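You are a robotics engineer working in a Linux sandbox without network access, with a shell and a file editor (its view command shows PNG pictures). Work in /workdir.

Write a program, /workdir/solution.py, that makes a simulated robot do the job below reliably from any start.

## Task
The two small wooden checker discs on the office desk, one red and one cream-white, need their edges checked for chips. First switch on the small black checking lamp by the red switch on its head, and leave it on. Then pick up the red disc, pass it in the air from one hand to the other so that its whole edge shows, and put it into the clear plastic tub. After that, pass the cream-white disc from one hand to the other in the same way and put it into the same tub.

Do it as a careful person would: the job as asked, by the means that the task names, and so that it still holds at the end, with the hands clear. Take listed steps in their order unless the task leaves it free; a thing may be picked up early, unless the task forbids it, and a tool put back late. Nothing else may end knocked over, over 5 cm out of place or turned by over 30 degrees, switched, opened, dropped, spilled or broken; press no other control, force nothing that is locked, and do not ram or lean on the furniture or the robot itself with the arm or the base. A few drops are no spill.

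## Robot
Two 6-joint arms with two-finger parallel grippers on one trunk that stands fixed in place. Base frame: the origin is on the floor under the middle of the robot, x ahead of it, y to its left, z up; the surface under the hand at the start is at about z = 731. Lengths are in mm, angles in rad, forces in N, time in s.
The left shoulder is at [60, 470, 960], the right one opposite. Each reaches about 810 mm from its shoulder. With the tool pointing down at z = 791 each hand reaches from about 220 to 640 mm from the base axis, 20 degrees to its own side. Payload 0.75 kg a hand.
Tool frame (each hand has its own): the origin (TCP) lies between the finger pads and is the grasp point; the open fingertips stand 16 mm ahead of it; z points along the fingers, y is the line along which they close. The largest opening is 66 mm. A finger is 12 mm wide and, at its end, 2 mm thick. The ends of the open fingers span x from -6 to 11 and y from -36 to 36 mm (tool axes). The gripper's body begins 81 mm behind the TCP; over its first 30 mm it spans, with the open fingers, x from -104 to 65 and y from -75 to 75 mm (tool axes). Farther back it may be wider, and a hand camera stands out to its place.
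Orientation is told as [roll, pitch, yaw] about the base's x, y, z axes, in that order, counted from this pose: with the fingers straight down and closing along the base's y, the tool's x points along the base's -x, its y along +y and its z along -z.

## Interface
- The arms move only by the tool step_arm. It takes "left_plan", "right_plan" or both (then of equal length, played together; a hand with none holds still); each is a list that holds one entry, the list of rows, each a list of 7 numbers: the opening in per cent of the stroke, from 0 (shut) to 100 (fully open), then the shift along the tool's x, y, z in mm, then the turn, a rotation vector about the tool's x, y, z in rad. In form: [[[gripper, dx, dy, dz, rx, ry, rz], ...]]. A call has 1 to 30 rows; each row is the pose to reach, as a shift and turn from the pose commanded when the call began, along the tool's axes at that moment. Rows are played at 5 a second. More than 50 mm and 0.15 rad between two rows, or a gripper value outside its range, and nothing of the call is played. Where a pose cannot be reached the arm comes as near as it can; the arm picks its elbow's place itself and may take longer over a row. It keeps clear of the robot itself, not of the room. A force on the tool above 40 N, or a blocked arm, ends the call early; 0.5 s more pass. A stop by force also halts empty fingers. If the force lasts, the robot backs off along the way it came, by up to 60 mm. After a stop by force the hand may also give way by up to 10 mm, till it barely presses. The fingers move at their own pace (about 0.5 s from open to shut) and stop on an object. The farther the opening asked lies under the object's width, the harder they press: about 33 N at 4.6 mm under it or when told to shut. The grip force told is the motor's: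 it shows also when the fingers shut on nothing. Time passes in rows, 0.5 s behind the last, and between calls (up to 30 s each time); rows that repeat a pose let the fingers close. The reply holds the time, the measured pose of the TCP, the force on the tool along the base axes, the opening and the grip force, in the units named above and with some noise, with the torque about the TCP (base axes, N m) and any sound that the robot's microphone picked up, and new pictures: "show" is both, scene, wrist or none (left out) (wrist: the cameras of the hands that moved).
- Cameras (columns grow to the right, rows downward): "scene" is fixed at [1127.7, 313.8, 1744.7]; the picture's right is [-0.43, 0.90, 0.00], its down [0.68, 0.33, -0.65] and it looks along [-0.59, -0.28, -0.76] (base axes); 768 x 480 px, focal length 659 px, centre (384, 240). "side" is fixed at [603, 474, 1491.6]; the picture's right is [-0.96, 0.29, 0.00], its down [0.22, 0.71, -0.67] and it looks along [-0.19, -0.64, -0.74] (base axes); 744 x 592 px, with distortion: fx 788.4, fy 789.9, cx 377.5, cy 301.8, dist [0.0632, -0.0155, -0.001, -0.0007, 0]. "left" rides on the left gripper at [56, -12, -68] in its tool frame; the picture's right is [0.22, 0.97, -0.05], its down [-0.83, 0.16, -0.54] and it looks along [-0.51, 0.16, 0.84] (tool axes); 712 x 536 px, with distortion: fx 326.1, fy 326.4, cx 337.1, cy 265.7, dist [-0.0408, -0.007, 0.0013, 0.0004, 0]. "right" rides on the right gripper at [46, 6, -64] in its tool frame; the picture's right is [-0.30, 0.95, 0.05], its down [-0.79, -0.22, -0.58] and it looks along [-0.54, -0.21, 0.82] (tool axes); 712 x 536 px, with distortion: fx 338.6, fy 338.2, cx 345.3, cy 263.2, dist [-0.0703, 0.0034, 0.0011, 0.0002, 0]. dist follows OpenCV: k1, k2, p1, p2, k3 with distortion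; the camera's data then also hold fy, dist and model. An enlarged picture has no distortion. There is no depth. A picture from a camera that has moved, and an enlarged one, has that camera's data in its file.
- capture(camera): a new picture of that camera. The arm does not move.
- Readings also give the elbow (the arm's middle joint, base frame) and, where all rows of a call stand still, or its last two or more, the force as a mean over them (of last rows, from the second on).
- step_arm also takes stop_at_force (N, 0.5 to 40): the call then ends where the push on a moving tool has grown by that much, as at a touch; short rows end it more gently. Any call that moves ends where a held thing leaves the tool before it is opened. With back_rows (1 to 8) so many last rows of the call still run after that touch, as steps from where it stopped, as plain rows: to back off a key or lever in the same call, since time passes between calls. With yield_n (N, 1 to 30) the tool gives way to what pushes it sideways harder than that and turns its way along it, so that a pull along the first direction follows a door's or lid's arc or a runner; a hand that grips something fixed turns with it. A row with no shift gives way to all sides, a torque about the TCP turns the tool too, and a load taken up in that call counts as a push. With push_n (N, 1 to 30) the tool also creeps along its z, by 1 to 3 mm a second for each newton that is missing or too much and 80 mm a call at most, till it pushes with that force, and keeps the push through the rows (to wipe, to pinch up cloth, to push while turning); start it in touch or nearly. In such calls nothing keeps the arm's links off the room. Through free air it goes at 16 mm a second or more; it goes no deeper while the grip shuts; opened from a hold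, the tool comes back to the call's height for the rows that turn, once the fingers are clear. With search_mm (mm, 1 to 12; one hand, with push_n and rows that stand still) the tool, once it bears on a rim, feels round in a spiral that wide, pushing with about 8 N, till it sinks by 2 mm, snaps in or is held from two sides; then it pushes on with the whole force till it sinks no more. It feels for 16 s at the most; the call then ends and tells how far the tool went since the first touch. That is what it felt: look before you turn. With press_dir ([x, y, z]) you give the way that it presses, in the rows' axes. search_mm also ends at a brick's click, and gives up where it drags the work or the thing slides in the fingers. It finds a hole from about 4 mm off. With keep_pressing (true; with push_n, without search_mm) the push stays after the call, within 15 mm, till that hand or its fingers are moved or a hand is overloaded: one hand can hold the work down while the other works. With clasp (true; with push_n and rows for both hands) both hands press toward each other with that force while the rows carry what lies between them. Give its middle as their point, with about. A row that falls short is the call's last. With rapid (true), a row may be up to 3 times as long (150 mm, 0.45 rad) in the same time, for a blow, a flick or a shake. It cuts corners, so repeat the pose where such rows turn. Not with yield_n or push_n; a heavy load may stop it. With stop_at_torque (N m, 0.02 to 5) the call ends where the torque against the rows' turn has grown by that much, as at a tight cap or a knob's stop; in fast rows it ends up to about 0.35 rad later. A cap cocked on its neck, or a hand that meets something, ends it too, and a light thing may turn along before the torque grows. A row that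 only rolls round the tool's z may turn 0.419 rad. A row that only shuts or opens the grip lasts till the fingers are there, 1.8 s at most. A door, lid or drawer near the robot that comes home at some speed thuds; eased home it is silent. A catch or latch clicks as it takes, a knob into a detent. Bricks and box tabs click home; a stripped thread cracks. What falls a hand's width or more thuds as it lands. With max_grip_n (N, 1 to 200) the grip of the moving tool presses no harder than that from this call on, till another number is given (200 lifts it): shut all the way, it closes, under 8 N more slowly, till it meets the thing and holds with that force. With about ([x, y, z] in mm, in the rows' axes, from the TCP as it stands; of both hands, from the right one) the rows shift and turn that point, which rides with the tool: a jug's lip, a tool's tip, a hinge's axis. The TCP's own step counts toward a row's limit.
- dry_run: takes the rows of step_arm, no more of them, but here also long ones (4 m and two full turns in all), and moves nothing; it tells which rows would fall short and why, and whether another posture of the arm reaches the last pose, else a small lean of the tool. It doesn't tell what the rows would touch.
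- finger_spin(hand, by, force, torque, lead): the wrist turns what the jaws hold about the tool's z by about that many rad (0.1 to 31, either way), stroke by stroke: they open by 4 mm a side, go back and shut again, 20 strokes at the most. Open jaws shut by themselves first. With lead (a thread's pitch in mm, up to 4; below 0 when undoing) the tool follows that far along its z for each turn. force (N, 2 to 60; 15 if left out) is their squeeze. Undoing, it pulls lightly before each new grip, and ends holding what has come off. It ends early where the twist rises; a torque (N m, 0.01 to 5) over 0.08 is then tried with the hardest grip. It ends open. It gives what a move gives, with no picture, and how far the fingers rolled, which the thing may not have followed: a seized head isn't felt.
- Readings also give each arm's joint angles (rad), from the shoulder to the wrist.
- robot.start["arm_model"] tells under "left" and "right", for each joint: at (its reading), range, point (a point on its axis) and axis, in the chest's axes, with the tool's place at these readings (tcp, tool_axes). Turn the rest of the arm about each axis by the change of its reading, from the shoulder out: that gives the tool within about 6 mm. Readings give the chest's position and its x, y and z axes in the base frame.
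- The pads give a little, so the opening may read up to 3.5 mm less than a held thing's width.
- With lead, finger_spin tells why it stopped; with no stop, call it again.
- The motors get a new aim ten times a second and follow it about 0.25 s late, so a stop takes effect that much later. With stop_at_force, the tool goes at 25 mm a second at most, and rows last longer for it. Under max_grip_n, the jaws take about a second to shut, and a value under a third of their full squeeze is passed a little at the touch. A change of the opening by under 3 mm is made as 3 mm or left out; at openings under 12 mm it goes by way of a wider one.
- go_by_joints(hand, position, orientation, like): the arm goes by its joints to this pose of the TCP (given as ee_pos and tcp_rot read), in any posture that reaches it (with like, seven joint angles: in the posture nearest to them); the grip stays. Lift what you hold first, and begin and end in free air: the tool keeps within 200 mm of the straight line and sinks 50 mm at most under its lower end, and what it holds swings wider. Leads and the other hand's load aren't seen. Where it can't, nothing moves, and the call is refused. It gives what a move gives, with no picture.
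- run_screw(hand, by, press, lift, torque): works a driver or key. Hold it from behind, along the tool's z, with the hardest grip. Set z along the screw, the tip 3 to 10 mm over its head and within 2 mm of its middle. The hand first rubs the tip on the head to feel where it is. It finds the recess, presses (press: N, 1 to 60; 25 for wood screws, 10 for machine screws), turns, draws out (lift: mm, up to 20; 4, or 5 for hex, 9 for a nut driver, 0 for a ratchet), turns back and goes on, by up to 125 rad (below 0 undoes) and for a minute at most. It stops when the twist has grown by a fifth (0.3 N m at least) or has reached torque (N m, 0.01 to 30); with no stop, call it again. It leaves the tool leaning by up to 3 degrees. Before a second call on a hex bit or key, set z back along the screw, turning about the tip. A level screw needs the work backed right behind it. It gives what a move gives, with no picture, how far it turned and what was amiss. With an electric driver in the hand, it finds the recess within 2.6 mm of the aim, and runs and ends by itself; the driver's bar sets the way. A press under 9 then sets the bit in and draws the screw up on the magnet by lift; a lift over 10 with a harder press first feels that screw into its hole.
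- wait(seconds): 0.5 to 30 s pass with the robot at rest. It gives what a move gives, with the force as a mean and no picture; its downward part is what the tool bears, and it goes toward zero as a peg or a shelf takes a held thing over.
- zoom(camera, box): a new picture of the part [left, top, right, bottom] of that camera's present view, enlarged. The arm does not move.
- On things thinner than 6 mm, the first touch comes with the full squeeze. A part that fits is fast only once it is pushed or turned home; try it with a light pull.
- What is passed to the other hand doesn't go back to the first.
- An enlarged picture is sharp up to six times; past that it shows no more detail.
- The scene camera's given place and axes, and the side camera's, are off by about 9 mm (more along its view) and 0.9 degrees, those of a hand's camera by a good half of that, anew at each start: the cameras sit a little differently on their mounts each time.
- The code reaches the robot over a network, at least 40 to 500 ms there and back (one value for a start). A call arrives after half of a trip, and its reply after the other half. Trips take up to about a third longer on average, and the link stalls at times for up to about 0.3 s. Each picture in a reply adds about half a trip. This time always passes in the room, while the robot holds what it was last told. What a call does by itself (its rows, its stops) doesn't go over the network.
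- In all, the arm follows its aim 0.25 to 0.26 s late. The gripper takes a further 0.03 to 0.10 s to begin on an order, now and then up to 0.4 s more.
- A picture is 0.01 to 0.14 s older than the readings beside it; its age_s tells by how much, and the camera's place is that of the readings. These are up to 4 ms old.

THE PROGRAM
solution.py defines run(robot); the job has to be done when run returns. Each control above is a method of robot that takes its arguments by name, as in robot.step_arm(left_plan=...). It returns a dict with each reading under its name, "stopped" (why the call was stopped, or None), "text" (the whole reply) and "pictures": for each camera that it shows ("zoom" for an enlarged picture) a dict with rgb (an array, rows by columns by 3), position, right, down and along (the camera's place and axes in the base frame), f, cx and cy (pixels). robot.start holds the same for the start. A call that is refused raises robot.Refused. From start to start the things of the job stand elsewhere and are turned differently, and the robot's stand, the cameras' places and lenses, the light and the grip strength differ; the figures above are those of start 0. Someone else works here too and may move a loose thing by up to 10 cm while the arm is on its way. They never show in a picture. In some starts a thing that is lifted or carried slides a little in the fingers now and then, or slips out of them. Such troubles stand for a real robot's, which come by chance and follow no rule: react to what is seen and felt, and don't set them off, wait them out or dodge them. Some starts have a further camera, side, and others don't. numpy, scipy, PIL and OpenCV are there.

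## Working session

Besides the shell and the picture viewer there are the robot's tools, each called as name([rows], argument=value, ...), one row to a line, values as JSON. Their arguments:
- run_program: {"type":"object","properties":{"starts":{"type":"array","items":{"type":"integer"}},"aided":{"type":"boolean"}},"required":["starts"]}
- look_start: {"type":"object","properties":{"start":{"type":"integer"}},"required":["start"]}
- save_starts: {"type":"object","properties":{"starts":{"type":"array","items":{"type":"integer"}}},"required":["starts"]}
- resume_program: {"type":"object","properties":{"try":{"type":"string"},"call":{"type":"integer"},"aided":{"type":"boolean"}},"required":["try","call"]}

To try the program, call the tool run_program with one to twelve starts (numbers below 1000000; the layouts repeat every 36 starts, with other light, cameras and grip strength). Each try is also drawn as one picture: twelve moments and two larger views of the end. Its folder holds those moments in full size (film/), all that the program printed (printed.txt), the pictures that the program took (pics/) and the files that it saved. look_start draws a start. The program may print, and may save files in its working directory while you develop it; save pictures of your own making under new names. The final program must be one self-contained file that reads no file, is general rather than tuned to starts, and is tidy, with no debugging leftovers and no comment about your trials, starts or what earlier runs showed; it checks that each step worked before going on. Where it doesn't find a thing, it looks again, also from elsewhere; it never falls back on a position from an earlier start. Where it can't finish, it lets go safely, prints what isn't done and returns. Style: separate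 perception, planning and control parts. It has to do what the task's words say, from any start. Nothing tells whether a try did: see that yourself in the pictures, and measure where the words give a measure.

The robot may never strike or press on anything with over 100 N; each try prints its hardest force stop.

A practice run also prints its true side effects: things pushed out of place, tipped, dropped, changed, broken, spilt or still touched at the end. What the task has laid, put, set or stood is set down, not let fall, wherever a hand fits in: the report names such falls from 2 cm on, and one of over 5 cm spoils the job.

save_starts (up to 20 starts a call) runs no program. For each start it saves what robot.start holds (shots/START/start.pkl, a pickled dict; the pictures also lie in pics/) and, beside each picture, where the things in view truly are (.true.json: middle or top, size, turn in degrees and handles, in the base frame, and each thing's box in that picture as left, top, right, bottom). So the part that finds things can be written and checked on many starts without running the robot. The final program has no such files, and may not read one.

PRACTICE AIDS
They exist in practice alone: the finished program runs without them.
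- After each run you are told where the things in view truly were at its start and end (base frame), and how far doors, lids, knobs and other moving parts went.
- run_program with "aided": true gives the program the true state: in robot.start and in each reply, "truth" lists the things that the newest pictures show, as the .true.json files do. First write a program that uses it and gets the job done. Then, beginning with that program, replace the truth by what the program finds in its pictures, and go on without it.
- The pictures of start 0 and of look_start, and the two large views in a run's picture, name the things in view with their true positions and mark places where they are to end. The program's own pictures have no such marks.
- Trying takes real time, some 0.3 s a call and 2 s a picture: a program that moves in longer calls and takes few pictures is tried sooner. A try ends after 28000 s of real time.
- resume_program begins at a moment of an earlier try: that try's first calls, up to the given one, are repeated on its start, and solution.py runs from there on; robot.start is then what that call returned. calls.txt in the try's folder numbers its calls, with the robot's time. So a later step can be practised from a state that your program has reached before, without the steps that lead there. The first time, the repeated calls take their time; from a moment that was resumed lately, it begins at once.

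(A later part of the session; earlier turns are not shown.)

```bash
cd /workdir; cat > tab.py <<'E'
import pickle,json,glob,os,numpy as np
for i in range(40):
    s=pickle.load(open(f'shots/{i}/start.pkl','rb'))
    t=json.load(open(f'shots/{i}/pics/000_scene.true.json'))['things']
    sw=[o for o in t if o['name']=='bill lamp switch']
    ch=[o for o in t if o['name']=='checker']
    tb=[o for o in t if 'tub' in o['name']]
    I=lambda v:[int(x) for x in v]
    print(i,len(s['pictures']),'sw',[(I(o['pivot']),round(np.degrees(np.arctan2(o['axis'][1],o['axis'][0]))),'box' in o) for o in sw],'ch',[(I(o['centre']),'box' in o) for o in ch],I(ch[0]['size']),'tub',[(I(o['centre']),'box' in o) for o in tb], 'dL', [int(np.hypot(o['centre'][0]-60,o['centre'][1]-470)) for o in sw+ch+tb],'dR', [int(np.hypot(o['centre'][0]-60,o['centre'][1]+470)) for o in sw+ch+tb])
E
python3 tab.py | sed 's/, True//g'
cat > mont.py <<'E'
import sys,cv2,numpy as np
def mont(files,out,cols=3,w=640):
    ims=[]
    for f in files:
        im=cv2.imread(f) if isinstance(f,str) else f
        im=cv2.resize(im,(w,int(w*im.shape[0]/im.shape[1])),interpolation=cv2.INTER_AREA)
        if isinstance(f,str): cv2.putText(im,f[-34:],(5,18),0,0.5,(0,255,255),1)
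        ims.append(im)
    h=max(i.shape[0] for i in ims)
    ims=[np.pad(i,((0,h-i.shape[0]),(0,0),(0,0))) for i in ims]
    while len(ims)%cols: ims.append(ims[0]*0)
    cv2.imwrite(out,np.vstack([np.hstack(ims[i:i+cols]) for i in range(0,len(ims),cols)]))
if __name__=='__main__':
    mont(sys.argv[4:],sys.argv[1],int(sys.argv[2]),int(sys.argv[3]))
E
python3 mont.py /tmp/m1.png 3 640 $(for i in 1 2 3 4 5 6 7 8 9 10 11 12; do echo shots/$i/pics/000_scene.png; done)
python3 mont.py /tmp/m2.png 4 480 $(for i in 1 2 3 4 5 6 7 8 9 10 11 12; do echo shots/$i/pics/000_side.png; done)
```

```text
0 4 sw [([617, -134, 883], 39)] ch [([450, -137, 736]), ([411, -204, 736])] [33, 33, 9] tub [([620, 86, 764])] dL [809, 721, 759, 679] dR [649, 512, 440, 789]
1 4 sw [([617, -47, 876], 47)] ch [([362, -94, 728]), ([492, -175, 728])] [35, 35, 8] tub [([675, 269, 759])] dL [747, 639, 776, 647] dR [697, 482, 523, 961]
2 4 sw [([538, 322, 888], 84)] ch [([481, 32, 741]), ([463, 127, 741])] [31, 31, 10] tub [([420, 625, 771])] dL [487, 607, 529, 391] dR [920, 655, 720, 1152]
3 4 sw [([539, -151, 882], 42)] ch [([314, -346, 734]), ([396, -132, 734])] [35, 35, 8] tub [([535, 42, 764])] dL [770, 854, 689, 639] dR [573, 282, 476, 698]
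4 4 sw [([631, 28, 889], 51)] ch [([315, -79, 741]), ([541, -79, 741])] [31, 31, 9] tub [([618, 270, 772])] dL [709, 605, 729, 592] dR [755, 466, 619, 926]
5 4 sw [([611, -108, 884], 45)] ch [([294, -341, 737]), ([490, -145, 737])] [31, 31, 9] tub [([744, 235, 767])] dL [785, 844, 750, 723] dR [657, 267, 539, 982]
6 4 sw [([613, -12, 878], 51)] ch [([484, -258, 731]), ([369, -133, 731])] [33, 33, 10] tub [([680, 302, 759])] dL [720, 842, 677, 642] dR [716, 474, 457, 990]
7 4 sw [([631, -60, 882], 47)] ch [([508, -240, 735]), ([572, -87, 735])] [33, 33, 9] tub [([699, 264, 763])] dL [766, 839, 756, 671] dR [701, 503, 639, 973]
8 4 sw [([509, 371, 880], 88)] ch [([375, -14, 733]), ([481, 293, 733])] [30, 30, 9] tub [([377, 535, 762])] dL [448, 577, 456, 323] dR [947, 554, 871, 1053]
9 4 sw [([604, -42, 881], 49)] ch [([413, -276, 734]), ([446, -104, 734])] [32, 32, 9] tub [([671, 269, 763])] dL [733, 825, 691, 643] dR [690, 402, 531, 958]
10 4 sw [([598, -71, 879], 44)] ch [([437, -260, 731]), ([467, -164, 731])] [35, 35, 9] tub [([626, 159, 761])] dL [750, 821, 753, 645] dR [668, 431, 509, 846]
11 4 sw [([602, -42, 883], 49)] ch [([388, -67, 736]), ([526, -177, 736])] [34, 34, 9] tub [([674, 274, 764])] dL [733, 629, 797, 644] dR [688, 519, 550, 964]
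12 4 sw [([631, -71, 884], 43)] ch [([402, -52, 737]), ([408, -180, 737])] [31, 31, 9] tub [([640, 168, 767])] dL [773, 624, 737, 653] dR [694, 540, 452, 862]
13 4 sw [([630, -80, 891], 43)] ch [([298, -127, 744]), ([562, -206, 744])] [31, 31, 9] tub [([673, 173, 773])] dL [779, 642, 842, 681] dR [688, 417, 567, 888]
14 4 sw [([502, 413, 879], 89)] ch [([512, 107, 732]), ([407, 234, 732])] [35, 35, 9] tub [([339, 777, 761])] dL [432, 579, 419, 414] dR [981, 732, 784, 1277]
15 4 sw [([633, -101, 878], 42)] ch [([455, -237, 730]), ([410, -107, 730])] [35, 35, 9] tub [([710, 204, 760])] dL [796, 809, 674, 702] dR [679, 458, 504, 936]
16 4 sw [([609, -88, 881], 41)] ch [([386, -306, 734]), ([482, -110, 734])] [31, 31, 9] tub [([721, 231, 763])] dL [770, 841, 717, 702] dR [668, 364, 554, 963]
17 4 sw [([617, -74, 881], 43)] ch [([296, -287, 734]), ([349, -106, 734])] [35, 35, 10] tub [([693, 229, 762])] dL [765, 792, 644, 677] dR [682, 298, 464, 943]
18 4 sw [([530, 298, 885], 85)] ch [([358, 4, 738]), ([558, 109, 738])] [34, 34, 9] tub [([398, 606, 767])] dL [488, 553, 615, 364] dR [895, 559, 763, 1127]
19 4 sw [([523, 331, 884], 86)] ch [([393, 39, 736]), ([341, 145, 736])] [32, 32, 9] tub [([390, 698, 765])] dL [470, 544, 429, 401] dR [919, 608, 676, 1213]
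20 4 sw [([610, -112, 888], 43)] ch [([314, -110, 740]), ([525, -194, 740])] [32, 32, 9] tub [([613, 96, 768])] dL [788, 633, 810, 667] dR [655, 440, 540, 791]
21 4 sw [([465, 381, 884], 93)] ch [([344, 36, 737]), ([522, 280, 737])] [33, 33, 10] tub [([297, 588, 767])] dL [401, 518, 499, 264] dR [936, 580, 880, 1084]
22 4 sw [([584, -21, 886], 50)] ch [([482, -172, 738]), ([391, -31, 738])] [31, 31, 9] tub [([550, 199, 767])] dL [705, 768, 600, 559] dR [687, 516, 549, 829]
23 4 sw [([591, -91, 885], 45)] ch [([330, -308, 737]), ([468, -135, 737])] [31, 31, 9] tub [([568, 119, 767])] dL [759, 823, 729, 617] dR [650, 314, 527, 777]
24 4 sw [([540, -124, 879], 44)] ch [([278, -332, 732]), ([475, -153, 732])] [34, 34, 10] tub [([717, 244, 761])] dL [751, 831, 748, 694] dR [589, 258, 522, 970]
25 4 sw [([517, 385, 876], 88)] ch [([392, 76, 729]), ([410, 317, 729])] [33, 33, 9] tub [([372, 694, 757])] dL [453, 515, 381, 384] dR [963, 639, 861, 1205]
26 4 sw [([543, -109, 883], 46)] ch [([316, -203, 735]), ([336, -135, 735])] [32, 32, 8] tub [([706, 267, 766])] dL [741, 720, 664, 677] dR [601, 369, 434, 980]
27 4 sw [([587, -81, 878], 46)] ch [([332, -303, 730]), ([556, -136, 730])] [34, 34, 9] tub [([708, 290, 758])] dL [749, 819, 783, 672] dR [652, 319, 597, 998]
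28 4 sw [([622, 100, 882], 85)] ch [([552, -267, 734]), ([501, -39, 734])] [31, 31, 9] tub [([519, 352, 762])] dL [661, 886, 673, 473] dR [792, 532, 616, 941]
29 4 sw [([571, -146, 883], 41)] ch [([398, -177, 736]), ([492, -48, 736])] [31, 31, 10] tub [([609, 78, 765])] dL [787, 729, 674, 674] dR [602, 447, 603, 775]
30 4 sw [([635, 22, 874], 52)] ch [([363, -79, 727]), ([446, -90, 727])] [35, 35, 9] tub [([610, 232, 755])] dL [716, 627, 680, 599] dR [754, 494, 541, 891]
31 4 sw [([607, -37, 879], 50)] ch [([416, -87, 732]), ([474, -214, 732])] [34, 34, 9] tub [([602, 218, 762])] dL [733, 661, 799, 597] dR [694, 522, 486, 875]
32 4 sw [([593, -119, 882], 42)] ch [([312, -197, 735]), ([434, -66, 735])] [32, 32, 8] tub [([684, 176, 765])] dL [782, 713, 653, 689] dR [636, 371, 550, 898]
33 4 sw [([607, -95, 881], 41)] ch [([319, -143, 733]), ([537, -180, 733])] [32, 32, 9] tub [([742, 239, 762])] dL [773, 665, 806, 720] dR [662, 417, 558, 983]
34 4 sw [([645, -29, 881], 49)] ch [([416, -309, 733]), ([379, -102, 733])] [35, 35, 9] tub [([670, 226, 763])] dL [756, 856, 654, 656] dR [729, 390, 487, 925]
35 4 sw [([593, -135, 887], 41)] ch [([322, -200, 739]), ([529, -203, 739])] [34, 34, 9] tub [([626, 98, 768])] dL [794, 719, 820, 677] dR [627, 376, 539, 801]
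36 4 sw [([617, -134, 883], 39)] ch [([450, -137, 736]), ([411, -204, 736])] [33, 33, 9] tub [([620, 86, 764])] dL [809, 721, 759, 679] dR [649, 512, 440, 789]
37 4 sw [([617, -47, 876], 47)] ch [([362, -94, 728]), ([492, -175, 728])] [35, 35, 8] tub [([675, 269, 759])] dL [747, 639, 776, 647] dR [697, 482, 523, 961]
38 4 sw [([538, 322, 888], 84)] ch [([481, 32, 741]), ([463, 127, 741])] [31, 31, 10] tub [([420, 624, 771])] dL [487, 607, 529, 391] dR [919, 655, 720, 1151]
39 4 sw [([539, -151, 882], 42)] ch [([314, -346, 734]), ([396, -132, 734])] [35, 35, 8] tub [([535, 42, 764])] dL [770, 854, 689, 639] dR [573, 282, 476, 698]
```

View /tmp/m1.png

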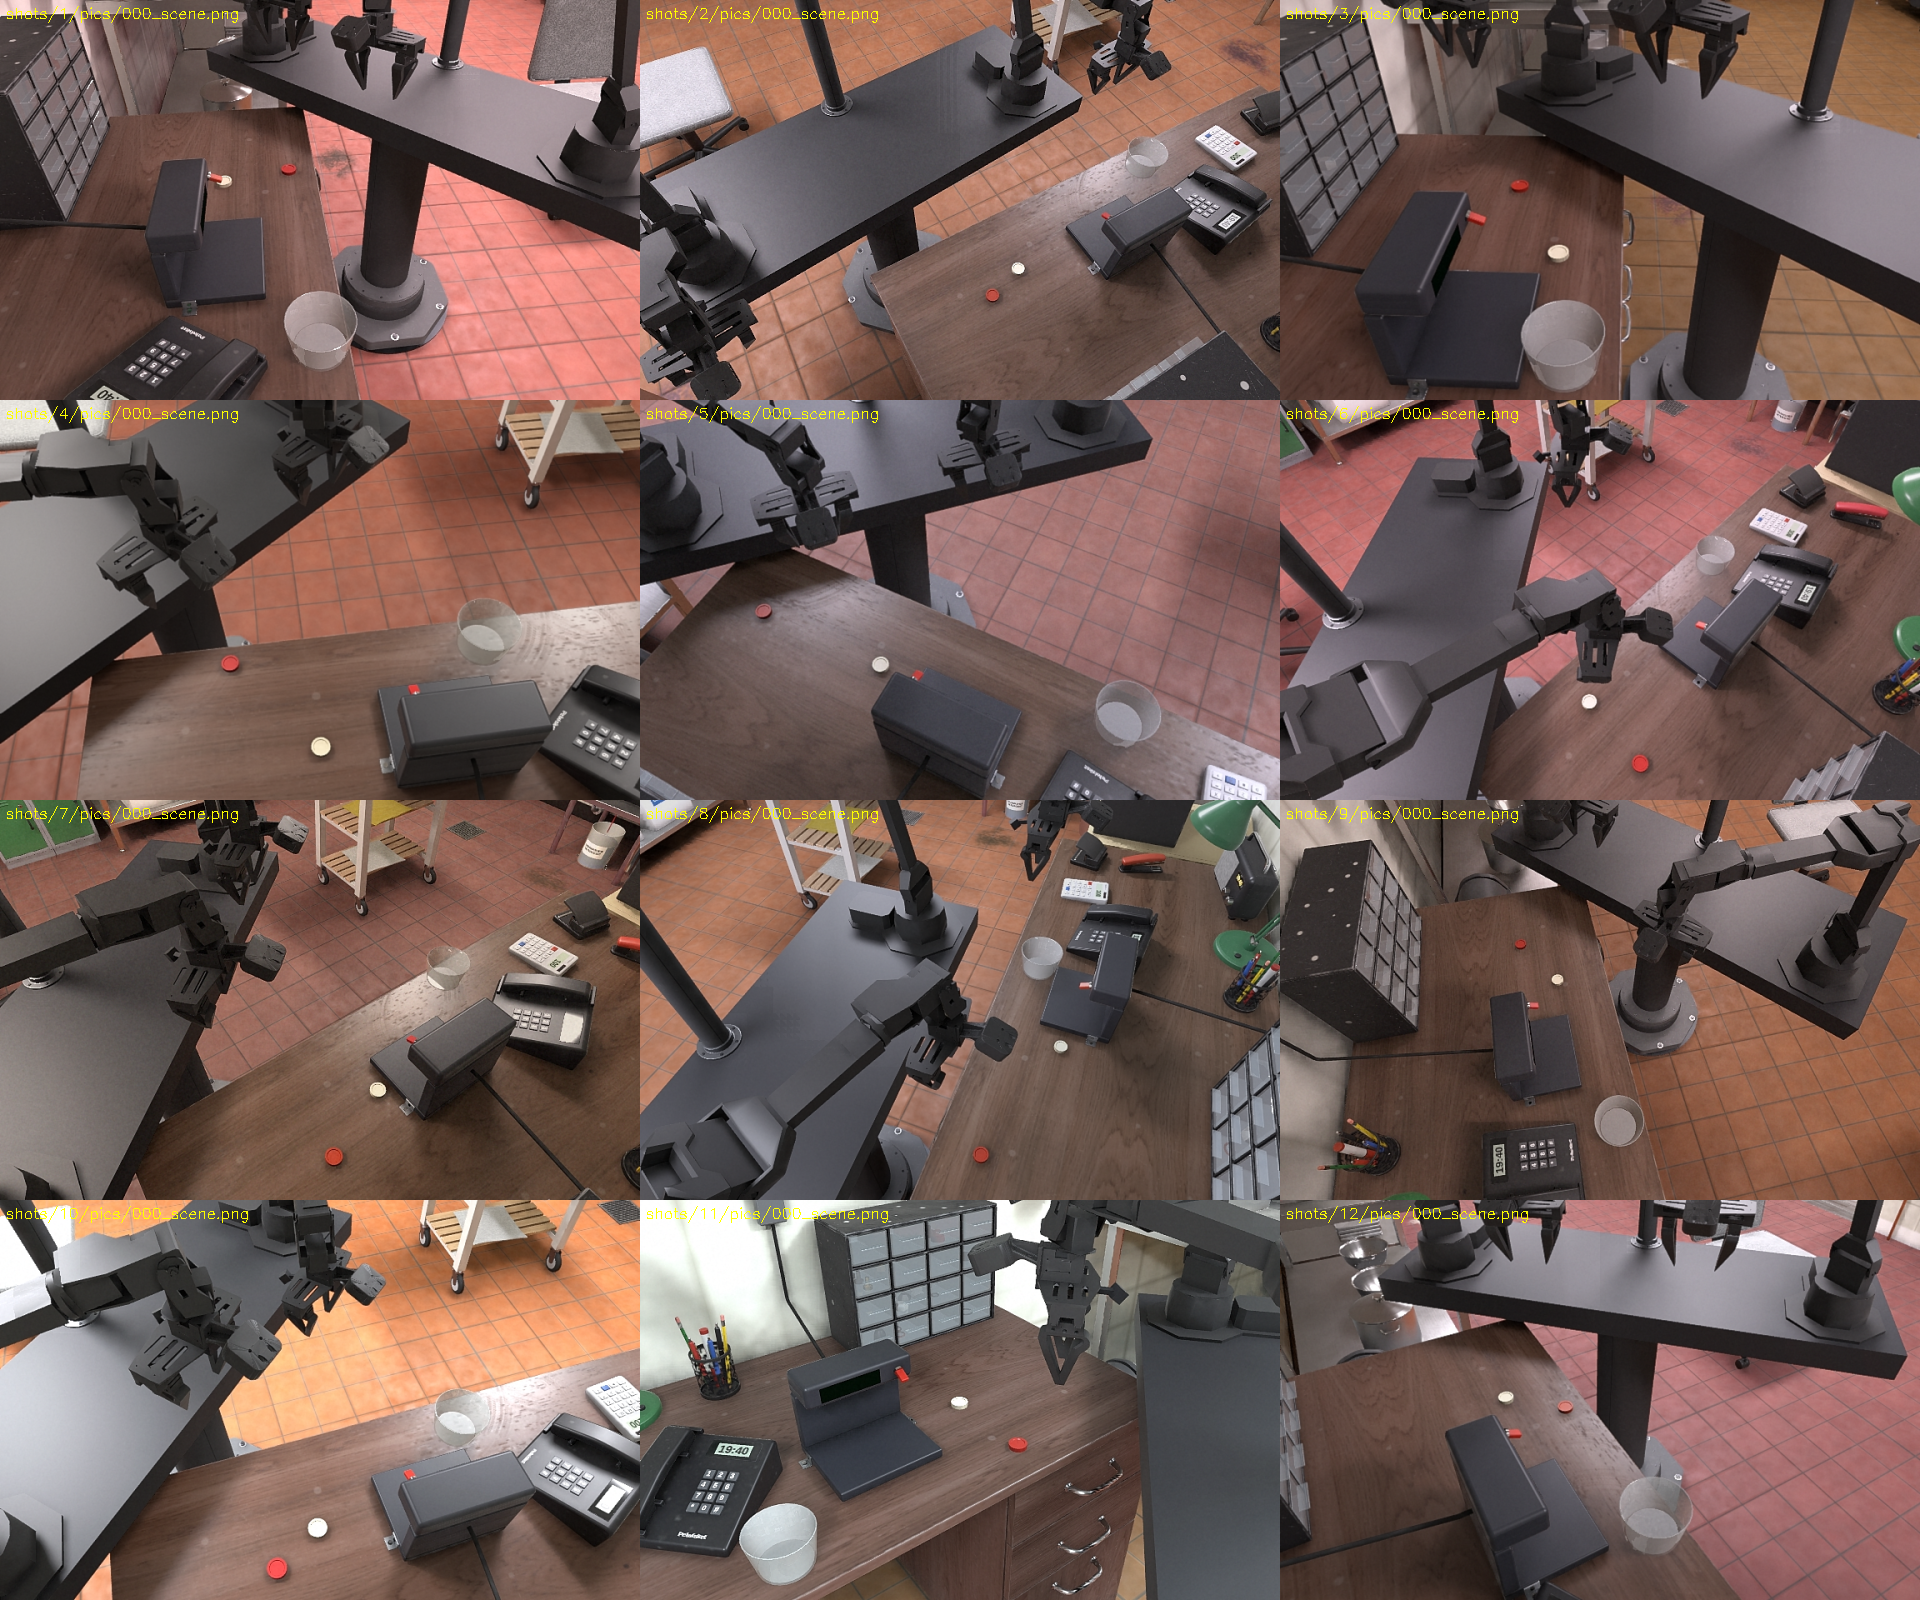

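View /tmp/m2.png

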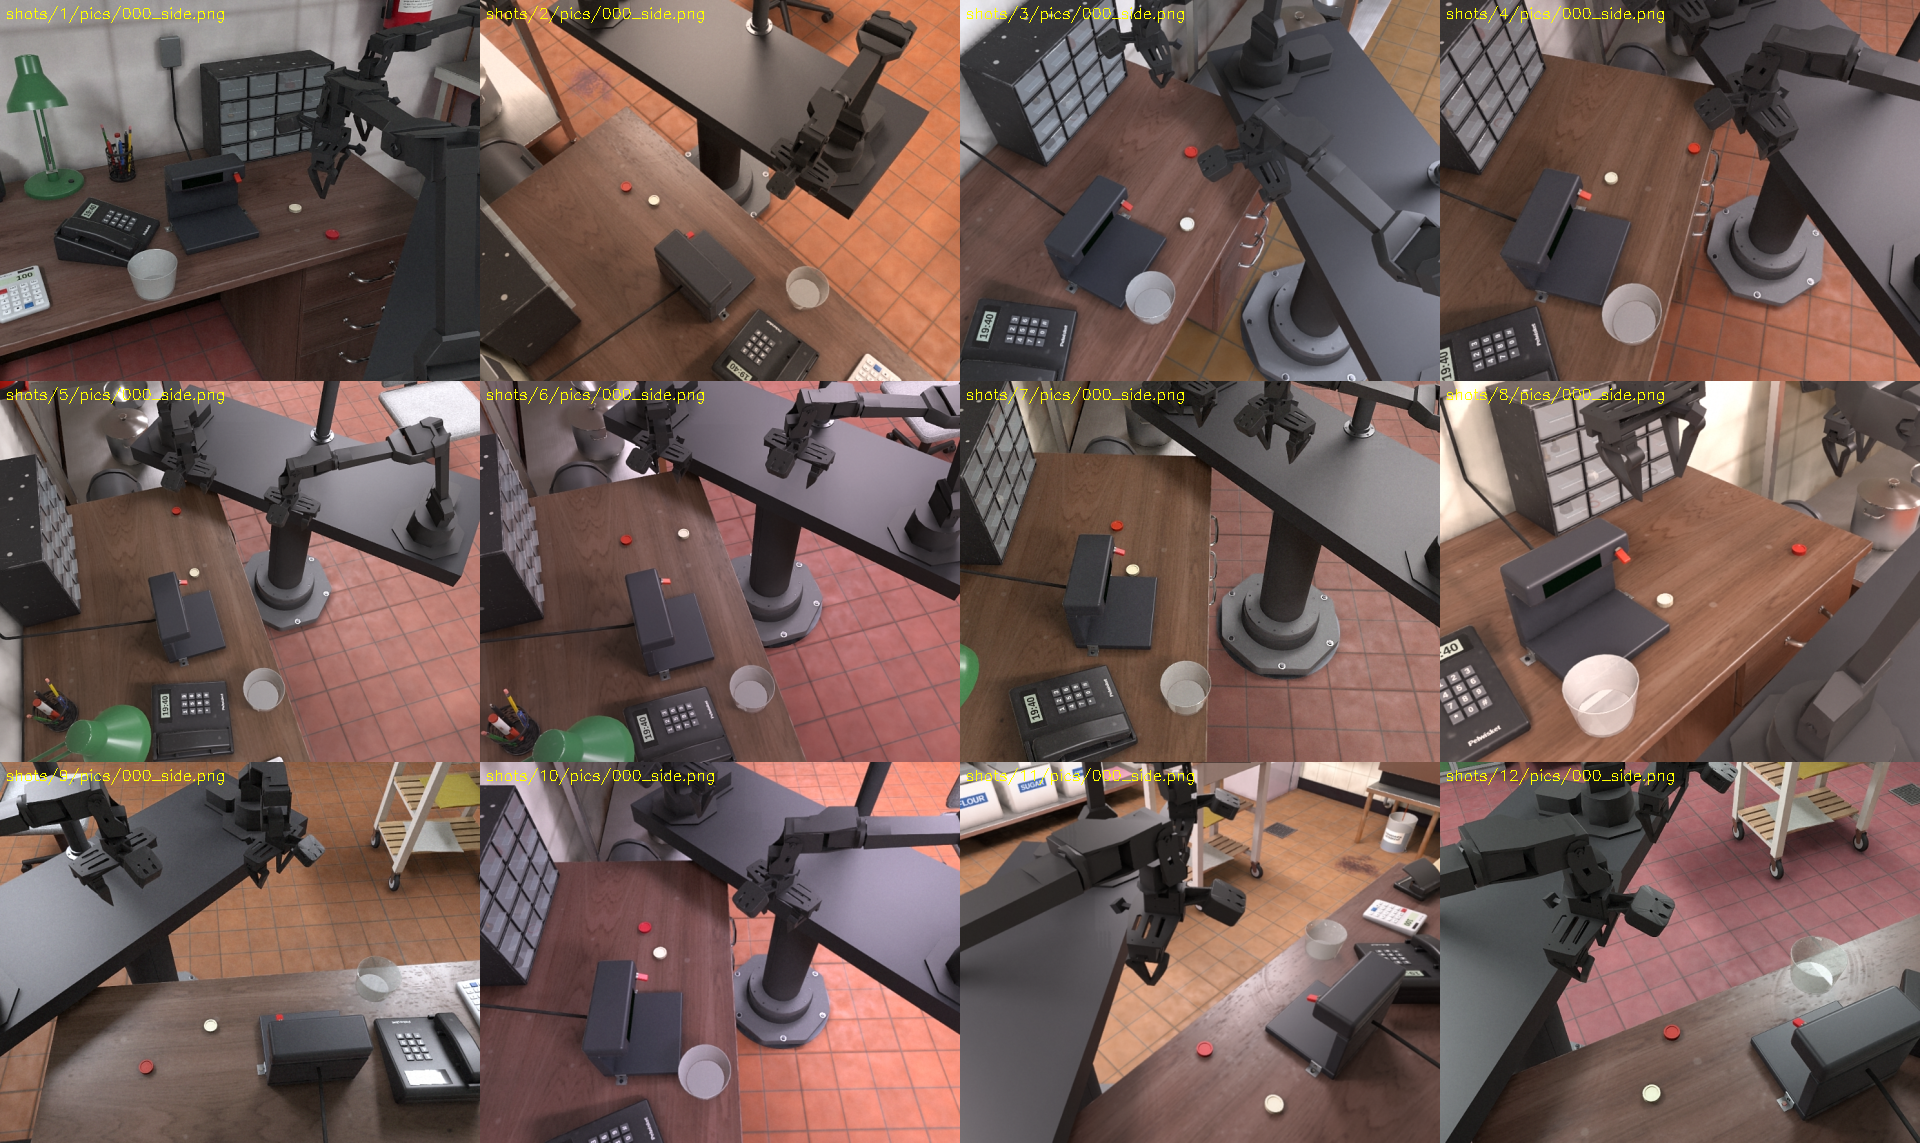

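```bash
cd /workdir; cat > t1.py <<'E'
import pickle,json,numpy as np,cv2
from scipy.spatial.transform import Rotation as Rot
np.set_printoptions(precision=2,suppress=True,linewidth=200)
R0=np.diag([-1.,1,-1])
def proj(p,X):
    R=np.array([p['right'],p['down'],p['along']]);x=R@(np.array(X)-p['position'])
    K=np.array([[p['f'],0,p['cx']],[0,p.get('fy',p['f']),p['cy']],[0,0,1]])
    return cv2.projectPoints(x[None],np.zeros(3),np.zeros(3),K,np.array(p.get('dist',np.zeros(5)),float))[0].ravel()
for i in list(range(14))+[36,37,38,39]:
    s=pickle.load(open(f'shots/{i}/start.pkl','rb'))
    out=f'{i} sc {s["pictures"]["scene"]["position"].round()} {s["pictures"]["scene"]["f"]} {s["pictures"]["scene"]["rgb"].shape[:2]}'
    for h in ('left','right'):
        p=s['pictures'][h]
        R=Rot.from_euler('xyz',s[h+'_tcp_rot']).as_matrix()@R0
        c=R.T@(p['position']-s[h+'_ee_pos'])
        t=json.load(open(f'shots/{i}/pics/000_{h}.true.json'))['things']
        e=[]
        for o in t:
            if o['name'] in('checker',) and 'box' in o:
                b=o['box'];e.append((np.array([b[0]+b[2],b[1]+b[3]])/2-proj(p,o['centre'])).round())
        out+=f' | {h[0]} {c.round()} al {R.T@p["along"]} f {p["f"]} e {e[:1]}'
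    print(out.replace('array',''))
E
python3 t1.py
python3 mont.py /tmp/m1.png 4 480 $(for i in 1 2 3 4 5 6; do echo shots/$i/pics/000_left.png shots/$i/pics/000_right.png; done)
```

```text
0 sc [1128.  314. 1745.] 659.4 (480, 768) | l [ 57. -12. -68.] al [-0.51  0.16  0.84] f 326.1 e [([ -4., -14.])] | r [ 45.   6. -65.] al [-0.54 -0.21  0.81] f 338.6 e [([ 3., -3.])]
1 sc [ 996.  539. 1369.] 554.2 (480, 768) | l [ 58. -10. -68.] al [-0.55  0.16  0.82] f 288.2 e [([-12.,  -4.])] | r [ 47.   9. -66.] al [-0.52 -0.17  0.84] f 328.3 e [([-12.,  -2.])]
2 sc [ 779. -286. 1786.] 558.5 (480, 768) | l [ 56. -19. -69.] al [-0.57  0.12  0.82] f 259.0 e [([31.,  8.])] | r [ 46.  19. -64.] al [-0.63 -0.18  0.76] f 299.0 e []
3 sc [ 802.  385. 1307.] 599.9 (480, 768) | l [ 56. -11. -68.] al [-0.51  0.15  0.85] f 289.6 e [([26., 31.])] | r [ 48.   8. -65.] al [-0.51 -0.19  0.84] f 342.2 e [([ 36., -18.])]
4 sc [ 780. -319. 1604.] 659.4 (480, 768) | l [ 46.  -8. -61.] al [-0.65  0.12  0.75] f 275.0 e [([ 6., -7.])] | r [ 45.  18. -67.] al [-0.52 -0.12  0.85] f 275.1 e [([8., 5.])]
5 sc [ 978. -162. 1687.] 642.6 (480, 768) | l [ 52. -10. -64.] al [-0.52  0.15  0.84] f 287.8 e [([-28.,  -6.])] | r [ 49.  14. -67.] al [-0.64 -0.15  0.75] f 257.7 e [([2., 9.])]
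6 sc [ 411. -477. 1600.] 478.0 (480, 768) | l [ 54.  -8. -62.] al [-0.62  0.23  0.75] f 279.1 e [([ 4., -3.])] | r [ 54.   8. -66.] al [-0.6  -0.23  0.77] f 336.8 e [([-8.,  5.])]
7 sc [ 557. -531. 1531.] 512.0 (480, 768) | l [ 50. -18. -66.] al [-0.59  0.18  0.79] f 327.7 e [([-34.,  -5.])] | r [ 49.  16. -66.] al [-0.52 -0.16  0.84] f 297.4 e [([-7.,  1.])]
8 sc [ 426. -324. 1587.] 510.2 (480, 768) | l [ 48. -10. -63.] al [-0.63  0.2   0.75] f 271.0 e [([ 9., -2.])] | r [ 48.  20. -70.] al [-0.56 -0.12  0.82] f 252.6 e [([ -3., -10.])]
9 sc [ 833.  363. 1635.] 447.3 (480, 768) | l [ 49. -13. -68.] al [-0.59  0.09  0.8 ] f 332.1 e [([ -7., -27.])] | r [ 55.  12. -70.] al [-0.53 -0.19  0.82] f 293.5 e [([0., 1.])]
10 sc [ 624. -437. 1581.] 569.2 (480, 768) | l [ 50. -18. -64.] al [-0.52  0.21  0.83] f 307.6 e [([20.,  8.])] | r [ 52.  10. -66.] al [-0.51 -0.16  0.84] f 293.8 e [([17.,  5.])]
11 sc [ 303.  730. 1369.] 659.4 (480, 768) | l [ 52. -16. -64.] al [-0.57  0.2   0.8 ] f 299.7 e [([-12., -20.])] | r [ 48.   9. -67.] al [-0.61 -0.1   0.79] f 309.3 e [([-5.,  6.])]
12 sc [1065.  177. 1406.] 563.7 (480, 768) | l [ 51. -13. -65.] al [-0.54  0.21  0.81] f 264.3 e [([ 3., 22.])] | r [ 51.   7. -69.] al [-0.52 -0.2   0.83] f 318.8 e [([-10.,  12.])]
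13 sc [ 910. -279. 1620.] 653.0 (480, 768) | l [ 56. -17. -67.] al [-0.57  0.12  0.81] f 307.4 e [([32., 16.])] | r [ 47.  14. -65.] al [-0.61 -0.14  0.78] f 263.6 e [([-4., 30.])]
36 sc [ 800.  435. 1429.] 611.9 (480, 768) | l [ 49. -16. -66.] al [-0.6   0.21  0.77] f 330.0 e [([  2., -18.])] | r [ 53.   9. -66.] al [-0.59 -0.14  0.8 ] f 356.3 e [([3., 5.])]
37 sc [1025.  111. 1557.] 529.3 (480, 768) | l [ 53. -11. -65.] al [-0.52  0.15  0.84] f 240.5 e [([-34., -24.])] | r [ 51.  16. -67.] al [-0.53 -0.13  0.84] f 275.2 e [([-10.,   1.])]
38 sc [ 528. -406. 1425.] 503.0 (480, 768) | l [ 51. -14. -64.] al [-0.54  0.11  0.83] f 299.1 e [([23., 16.])] | r [ 46.  19. -68.] al [-0.57 -0.17  0.81] f 284.7 e [([ -4., -13.])]
39 sc [ 785.  386. 1336.] 564.0 (480, 768) | l [ 49. -15. -64.] al [-0.62  0.14  0.78] f 312.0 e [([16., 18.])] | r [ 47.  19. -65.] al [-0.56 -0.14  0.82] f 301.4 e [([  8., -18.])]
```

View /tmp/m1.png

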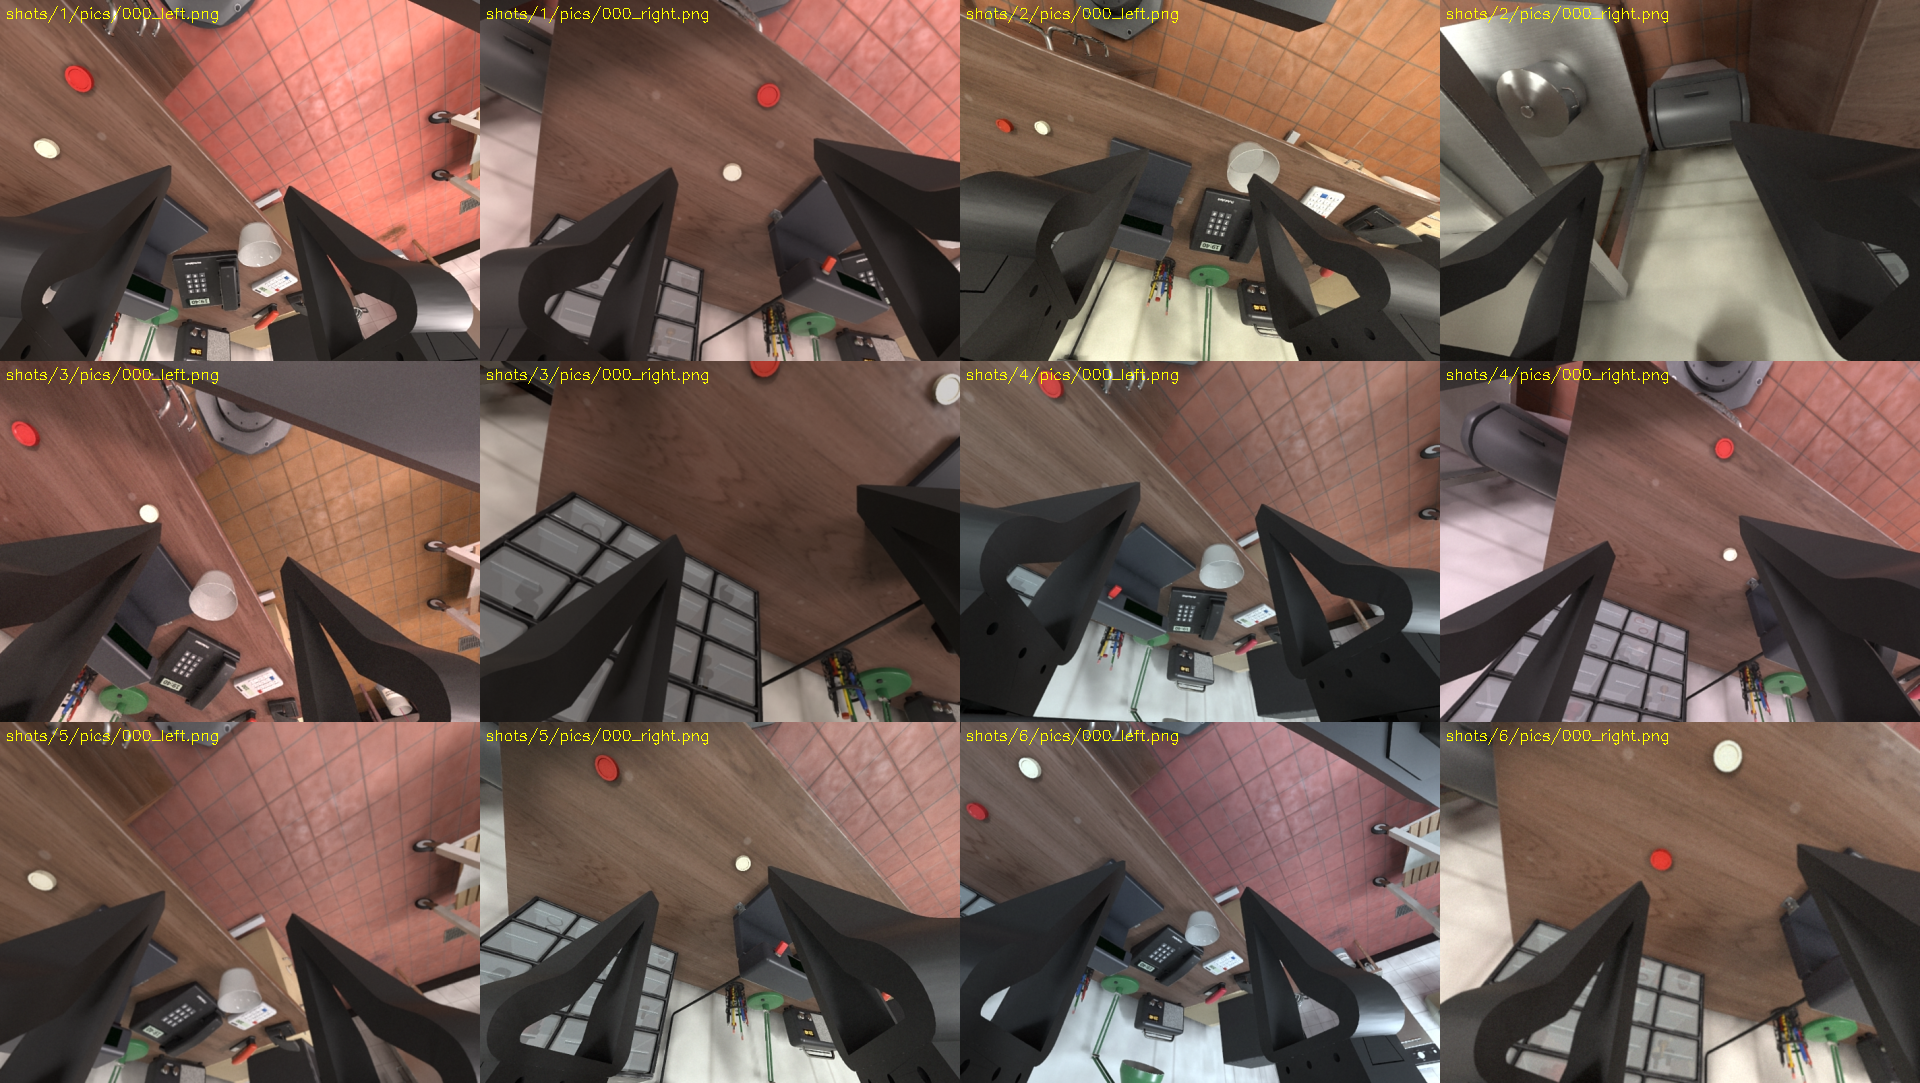

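```bash
mkdir -p /workdir/dev && cd /workdir && cat > dev/base0.py <<'E'
import numpy as np, cv2, pickle
from scipy.spatial.transform import Rotation as Rot
np.set_printoptions(precision=2,suppress=True,linewidth=200)
DOWN=np.diag([-1.,1,-1])
def rv(v): return Rot.from_rotvec(v).as_matrix()
def lg(R): return Rot.from_matrix(R).as_rotvec()
def Rz(a): return rv([0,0,a])
def Ry(a): return rv([0,a,0])
def Rx(a): return rv([a,0,0])
def tool(az,tilt,roll=0.): return Rz(az)@Ry(np.pi-tilt)@Rz(roll)
SH={'left':np.array([60,470,960.]),'right':np.array([60,-470,960.])}
def azim(h,p): return np.arctan2(p[1]-SH[h][1],p[0]-SH[h][0])
class Bot:
    def __init__(s,robot):
        s.r=robot; s.last=robot.start; s.log=[('start',robot.start)]
        s.cmd={h:s.pose(h) for h in SH}; s.g={h:100 for h in SH}
    def pose(s,h): return np.array(s.last[h+'_ee_pos']),Rot.from_euler('xyz',s.last[h+'_tcp_rot']).as_matrix()@DOWN
    def move(s,h,p=None,R=None,g=None,step=25,hold=1,tag='',**kw):
        p0,R0=s.cmd[h]
        p=p0 if p is None else np.array(p,float); R=R0 if R is None else R
        if g is not None: s.g[h]=g
        d=R0.T@(p-p0); w=lg(R0.T@R)
        n=int(max(1,np.ceil(np.linalg.norm(d)/step),np.ceil(np.linalg.norm(w)/0.12)))
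        rows=[[s.g[h],*(d*k/n),*(w*k/n)] for k in list(range(1,n+1))+[n]*hold]
        s.last=s.r.step_arm(**{h+'_plan':[[[float(x) for x in r] for r in rows]]},**kw)
        s.cmd[h]=(p,R); pm,Rm=s.pose(h)
        s.log.append((tag,s.last))
        L=s.last
        print(tag,h,'t',L['clock'],'cmd',p,'err',pm-p,'rot',np.degrees(lg(Rm@R.T)),'F',L[h+'_contact_force'],'gap',L[h+'_finger_gap'],L[h+'_gripper_force'],L['stopped'])
        return L
    def cap(s,c,tag=''):
        r=s.r.capture(camera=c); s.log.append((tag,r)); return r
    def zoom(s,c,box,tag=''):
        r=s.r.zoom(camera=c,box=[int(b) for b in box]); s.log.append((tag,r)); return r
    def save(s): pickle.dump(s.log,open('log.pkl','wb'))
E
cat > dev/e1.py <<'E'
def run(robot):
    b=Bot(robot)
    print([k for k in dir(robot) if k[0]!='_'])
    print(robot.start['truth'])
    r=b.zoom('side',[0,200,310,520]); print({k:v for k,v in r.items() if k!='pictures'}); print({k:(v if k!='rgb' else v.shape) for k,v in r['pictures']['zoom'].items()})
    b.zoom('side',[150,240,270,336])
    r=b.zoom('right',[220,100,580,370]);print({k:(v if k!='rgb' else v.shape) for k,v in r['pictures']['zoom'].items()})
    r=b.move('right'); print(r['text'])
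    b.move('left')
    red=np.array([450,-137,736.])
    R=tool(azim('right',red),0)
    b.move('right',red+[0,0,150],R,show='wrist')
    for d in ([0,0,0],[5,0,0],[10,0,0],[15,0,0],[10,0,0],[5,0,0],[0,0,0],[0,5,0],[0,10,0],[0,5,0],[0,0,0],[0,0,5],[0,0,10],[0,0,15],[0,0,10],[0,0,5],[0,0,0]):
        b.move('right',red+[0,0,150]+d,R)
    b.move('right',red+[0,0,60],R,show='both')
    b.move('right',g=50,hold=3,show='wrist')
    b.move('right',g=0,hold=3,show='wrist')
    b.cap('side')
    b.zoom('side',[290,200,470,360])
    r=b.move('right',red+[0,-40,60],R)
    for z in range(40,-12,-4):
        r=b.move('right',red+[0,-40,z],R)
    print(r['text'])
    b.zoom('side',[290,200,470,360])
    b.move('right',red+[0,-40,60],R)
    r=b.move('right',red+[0,-40,-10],R,step=4,stop_at_force=5);print(r['text'])
    b.move('right')
    b.save()
E
cat dev/base0.py dev/e1.py > solution.py
```

```text
(no output)
```

run_program(starts=[0], aided=true)

```text
start 0: the program ran to its end; ended at 47 s after 46 calls; force stops 0; side effects: none; picture: runs/003_start0/film.png
truly, at the start (base frame, mm): bill lamp switch middle [610.0, -124.0, 877.0], turned to -25.0 degrees (shut -25.0, open 25.0); checker middle [450.0, -137.0, 736.0], turned 31.0 degrees; clear deli tub middle [620.0, 86.0, 764.0], turned -90.0 degrees; checker middle [411.0, -204.0, 736.0], turned 41.0 degrees
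truly, at the end (base frame, mm): bill lamp switch middle [610.0, -124.0, 877.0], turned to -25.0 degrees (shut -25.0, open 25.0); checker middle [450.0, -137.0, 736.0], turned 31.0 degrees; clear deli tub middle [620.0, 86.0, 764.0], turned -90.0 degrees; checker middle [411.0, -204.0, 736.0], turned 41.0 degrees; top office desk drawer middle [391.0, -355.0, 600.0], slid to 0.0 (shut 0.0, open 525.0); middle office desk drawer middle [391.0, -355.0, 432.0], slid to 0.0 (shut 0.0, open 525.0); fountain nozzle middle [746.0, -471.0, 758.0], turned 142.0 degrees; hose fitting middle [735.0, -479.0, 903.0], turned -80.0 degrees; red sealing ring middle [650.0, -560.0, 745.0], turned -9.0 degrees; star nozzle middle [656.0, -561.0, 824.0], turned -67.0 degrees
truly, parts that move: bill lamp switch turns from -25 (shut) to 25 (open) degrees: -25 at the start, -25 to -25 on the way, -25 at the end; top office desk drawer slides from 0 (shut) to 525 (open) mm: 0 at the start, 0 to 0 on the way, 0 at the end; middle office desk drawer slides from 0 (shut) to 525 (open) mm: 0 at the start, 0 to 0 on the way, 0 at the end
2] gap 0.0 26.6 None
 right t 41.6 cmd [ 450. -177.  732.] err [ 2.5  3.7 15.5] rot [ 0.32 -0.63 -0.1 ] F [-7.9, -4.9, 21.2] gap 0.0 25.6 None
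 right t 42.6 cmd [ 450. -177.  728.] err [ 2.6  3.7 19.5] rot [ 0.32 -0.63 -0.1 ] F [-12.3, -9.4, 26.3] gap 0.0 26.1 None
clock: 42.6
left_ee_pos: [280.2, 74.9, 1057.0]
left_tcp_rot: [0.01, 0.007, -0.002]
left_contact_force: [5.2, -11.0, 7.1]
left_ft_torque: [0.4, 0.16, 0.02]
left_finger_gap: 66.0
left_gripper_force: 0.0
left_joint angles: [1.061, 0.342, 0.0, 1.114, 0.002, 1.698, 1.059]
left_elbow: [136.1, 332.9, 1223.0]
right_ee_pos: [452.6, -173.3, 747.5]
right_tcp_rot: [-0.003, -0.012, 0.705]
right_contact_force: [-12.3, -9.4, 26.3]
right_ft_torque: [-0.52, 0.79, -0.04]
right_finger_gap: 0.0
right_gripper_force: 26.1
right_joint angles: [0.648, 0.778, 0.0, 1.454, -0.003, 0.897, -0.056]
right_elbow: [261.9, -317.0, 1131.9]
right joints allow a turn about the tool's z of: [3.142, -2.967]
chest position: [-0.5, -0.1, 960.0]
chest axes: [[1.0, 0.0, 0.0006], [0.0, 1.0, 0.0], [-0.0006, 0.0, 1.0]]
 right t 44.4 cmd [ 450. -177.  796.] err [ -3.5  -0.9 -14.3] rot [-0.89  1.05 -0.16] F [9.6, 7.6, -7.5] gap 0.0 25.7 None
 right t 45.9 cmd [ 450. -177.  726.] err [-0.8  1.6 55.6] rot [-0.19  0.22 -0.16] F [4.9, 4.4, -0.7] gap 0.0 26.6 stopped in row 5 (right hand): the force on the tool changed by as much as was asked; the commanded pose now lies on the row's line, as far along as the tool got
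clock: 45.9
left_ee_pos: [280.2, 74.9, 1057.0]
left_tcp_rot: [0.01, 0.007, -0.002]
left_contact_force: [5.4, -10.0, 7.2]
left_ft_torque: [0.45, 0.13, 0.02]
left_finger_gap: 66.0
left_gripper_force: 0.0
left_joint angles: [1.061, 0.342, 0.0, 1.114, 0.002, 1.698, 1.059]
left_elbow: [136.1, 332.9, 1223.0]
right_ee_pos: [449.2, -175.4, 781.6]
right_tcp_rot: [0.0, 0.005, 0.704]
right_contact_force: [4.9, 4.4, -0.7]
right_ft_torque: [0.02, -0.18, 0.04]
right_finger_gap: 0.0
right_gripper_force: 26.6
right_joint angles: [0.648, 0.709, 0.0, 1.454, 0.0, 0.984, -0.058]
right_elbow: [252.1, -325.1, 1148.9]
right joints allow a turn about the tool's z of: [3.142, -2.967]
chest position: [0.0, -0.1, 960.0]
chest axes: [[1.0, 0.0, 0.0], [0.0, 1.0, 0.0], [0.0, 0.0, 1.0]]
stopped in row 5 (right hand): the force on the tool changed by as much as was asked; the commanded pose now lies on the row's line, as far along as the tool got
 right t 46.9 cmd [ 450. -177.  726.] err [-0.8  1.5 55.6] rot [-0.19  0.22 -0.1 ] F [3.8, 3.9, -1.6] gap 0.0 25.8 None
```

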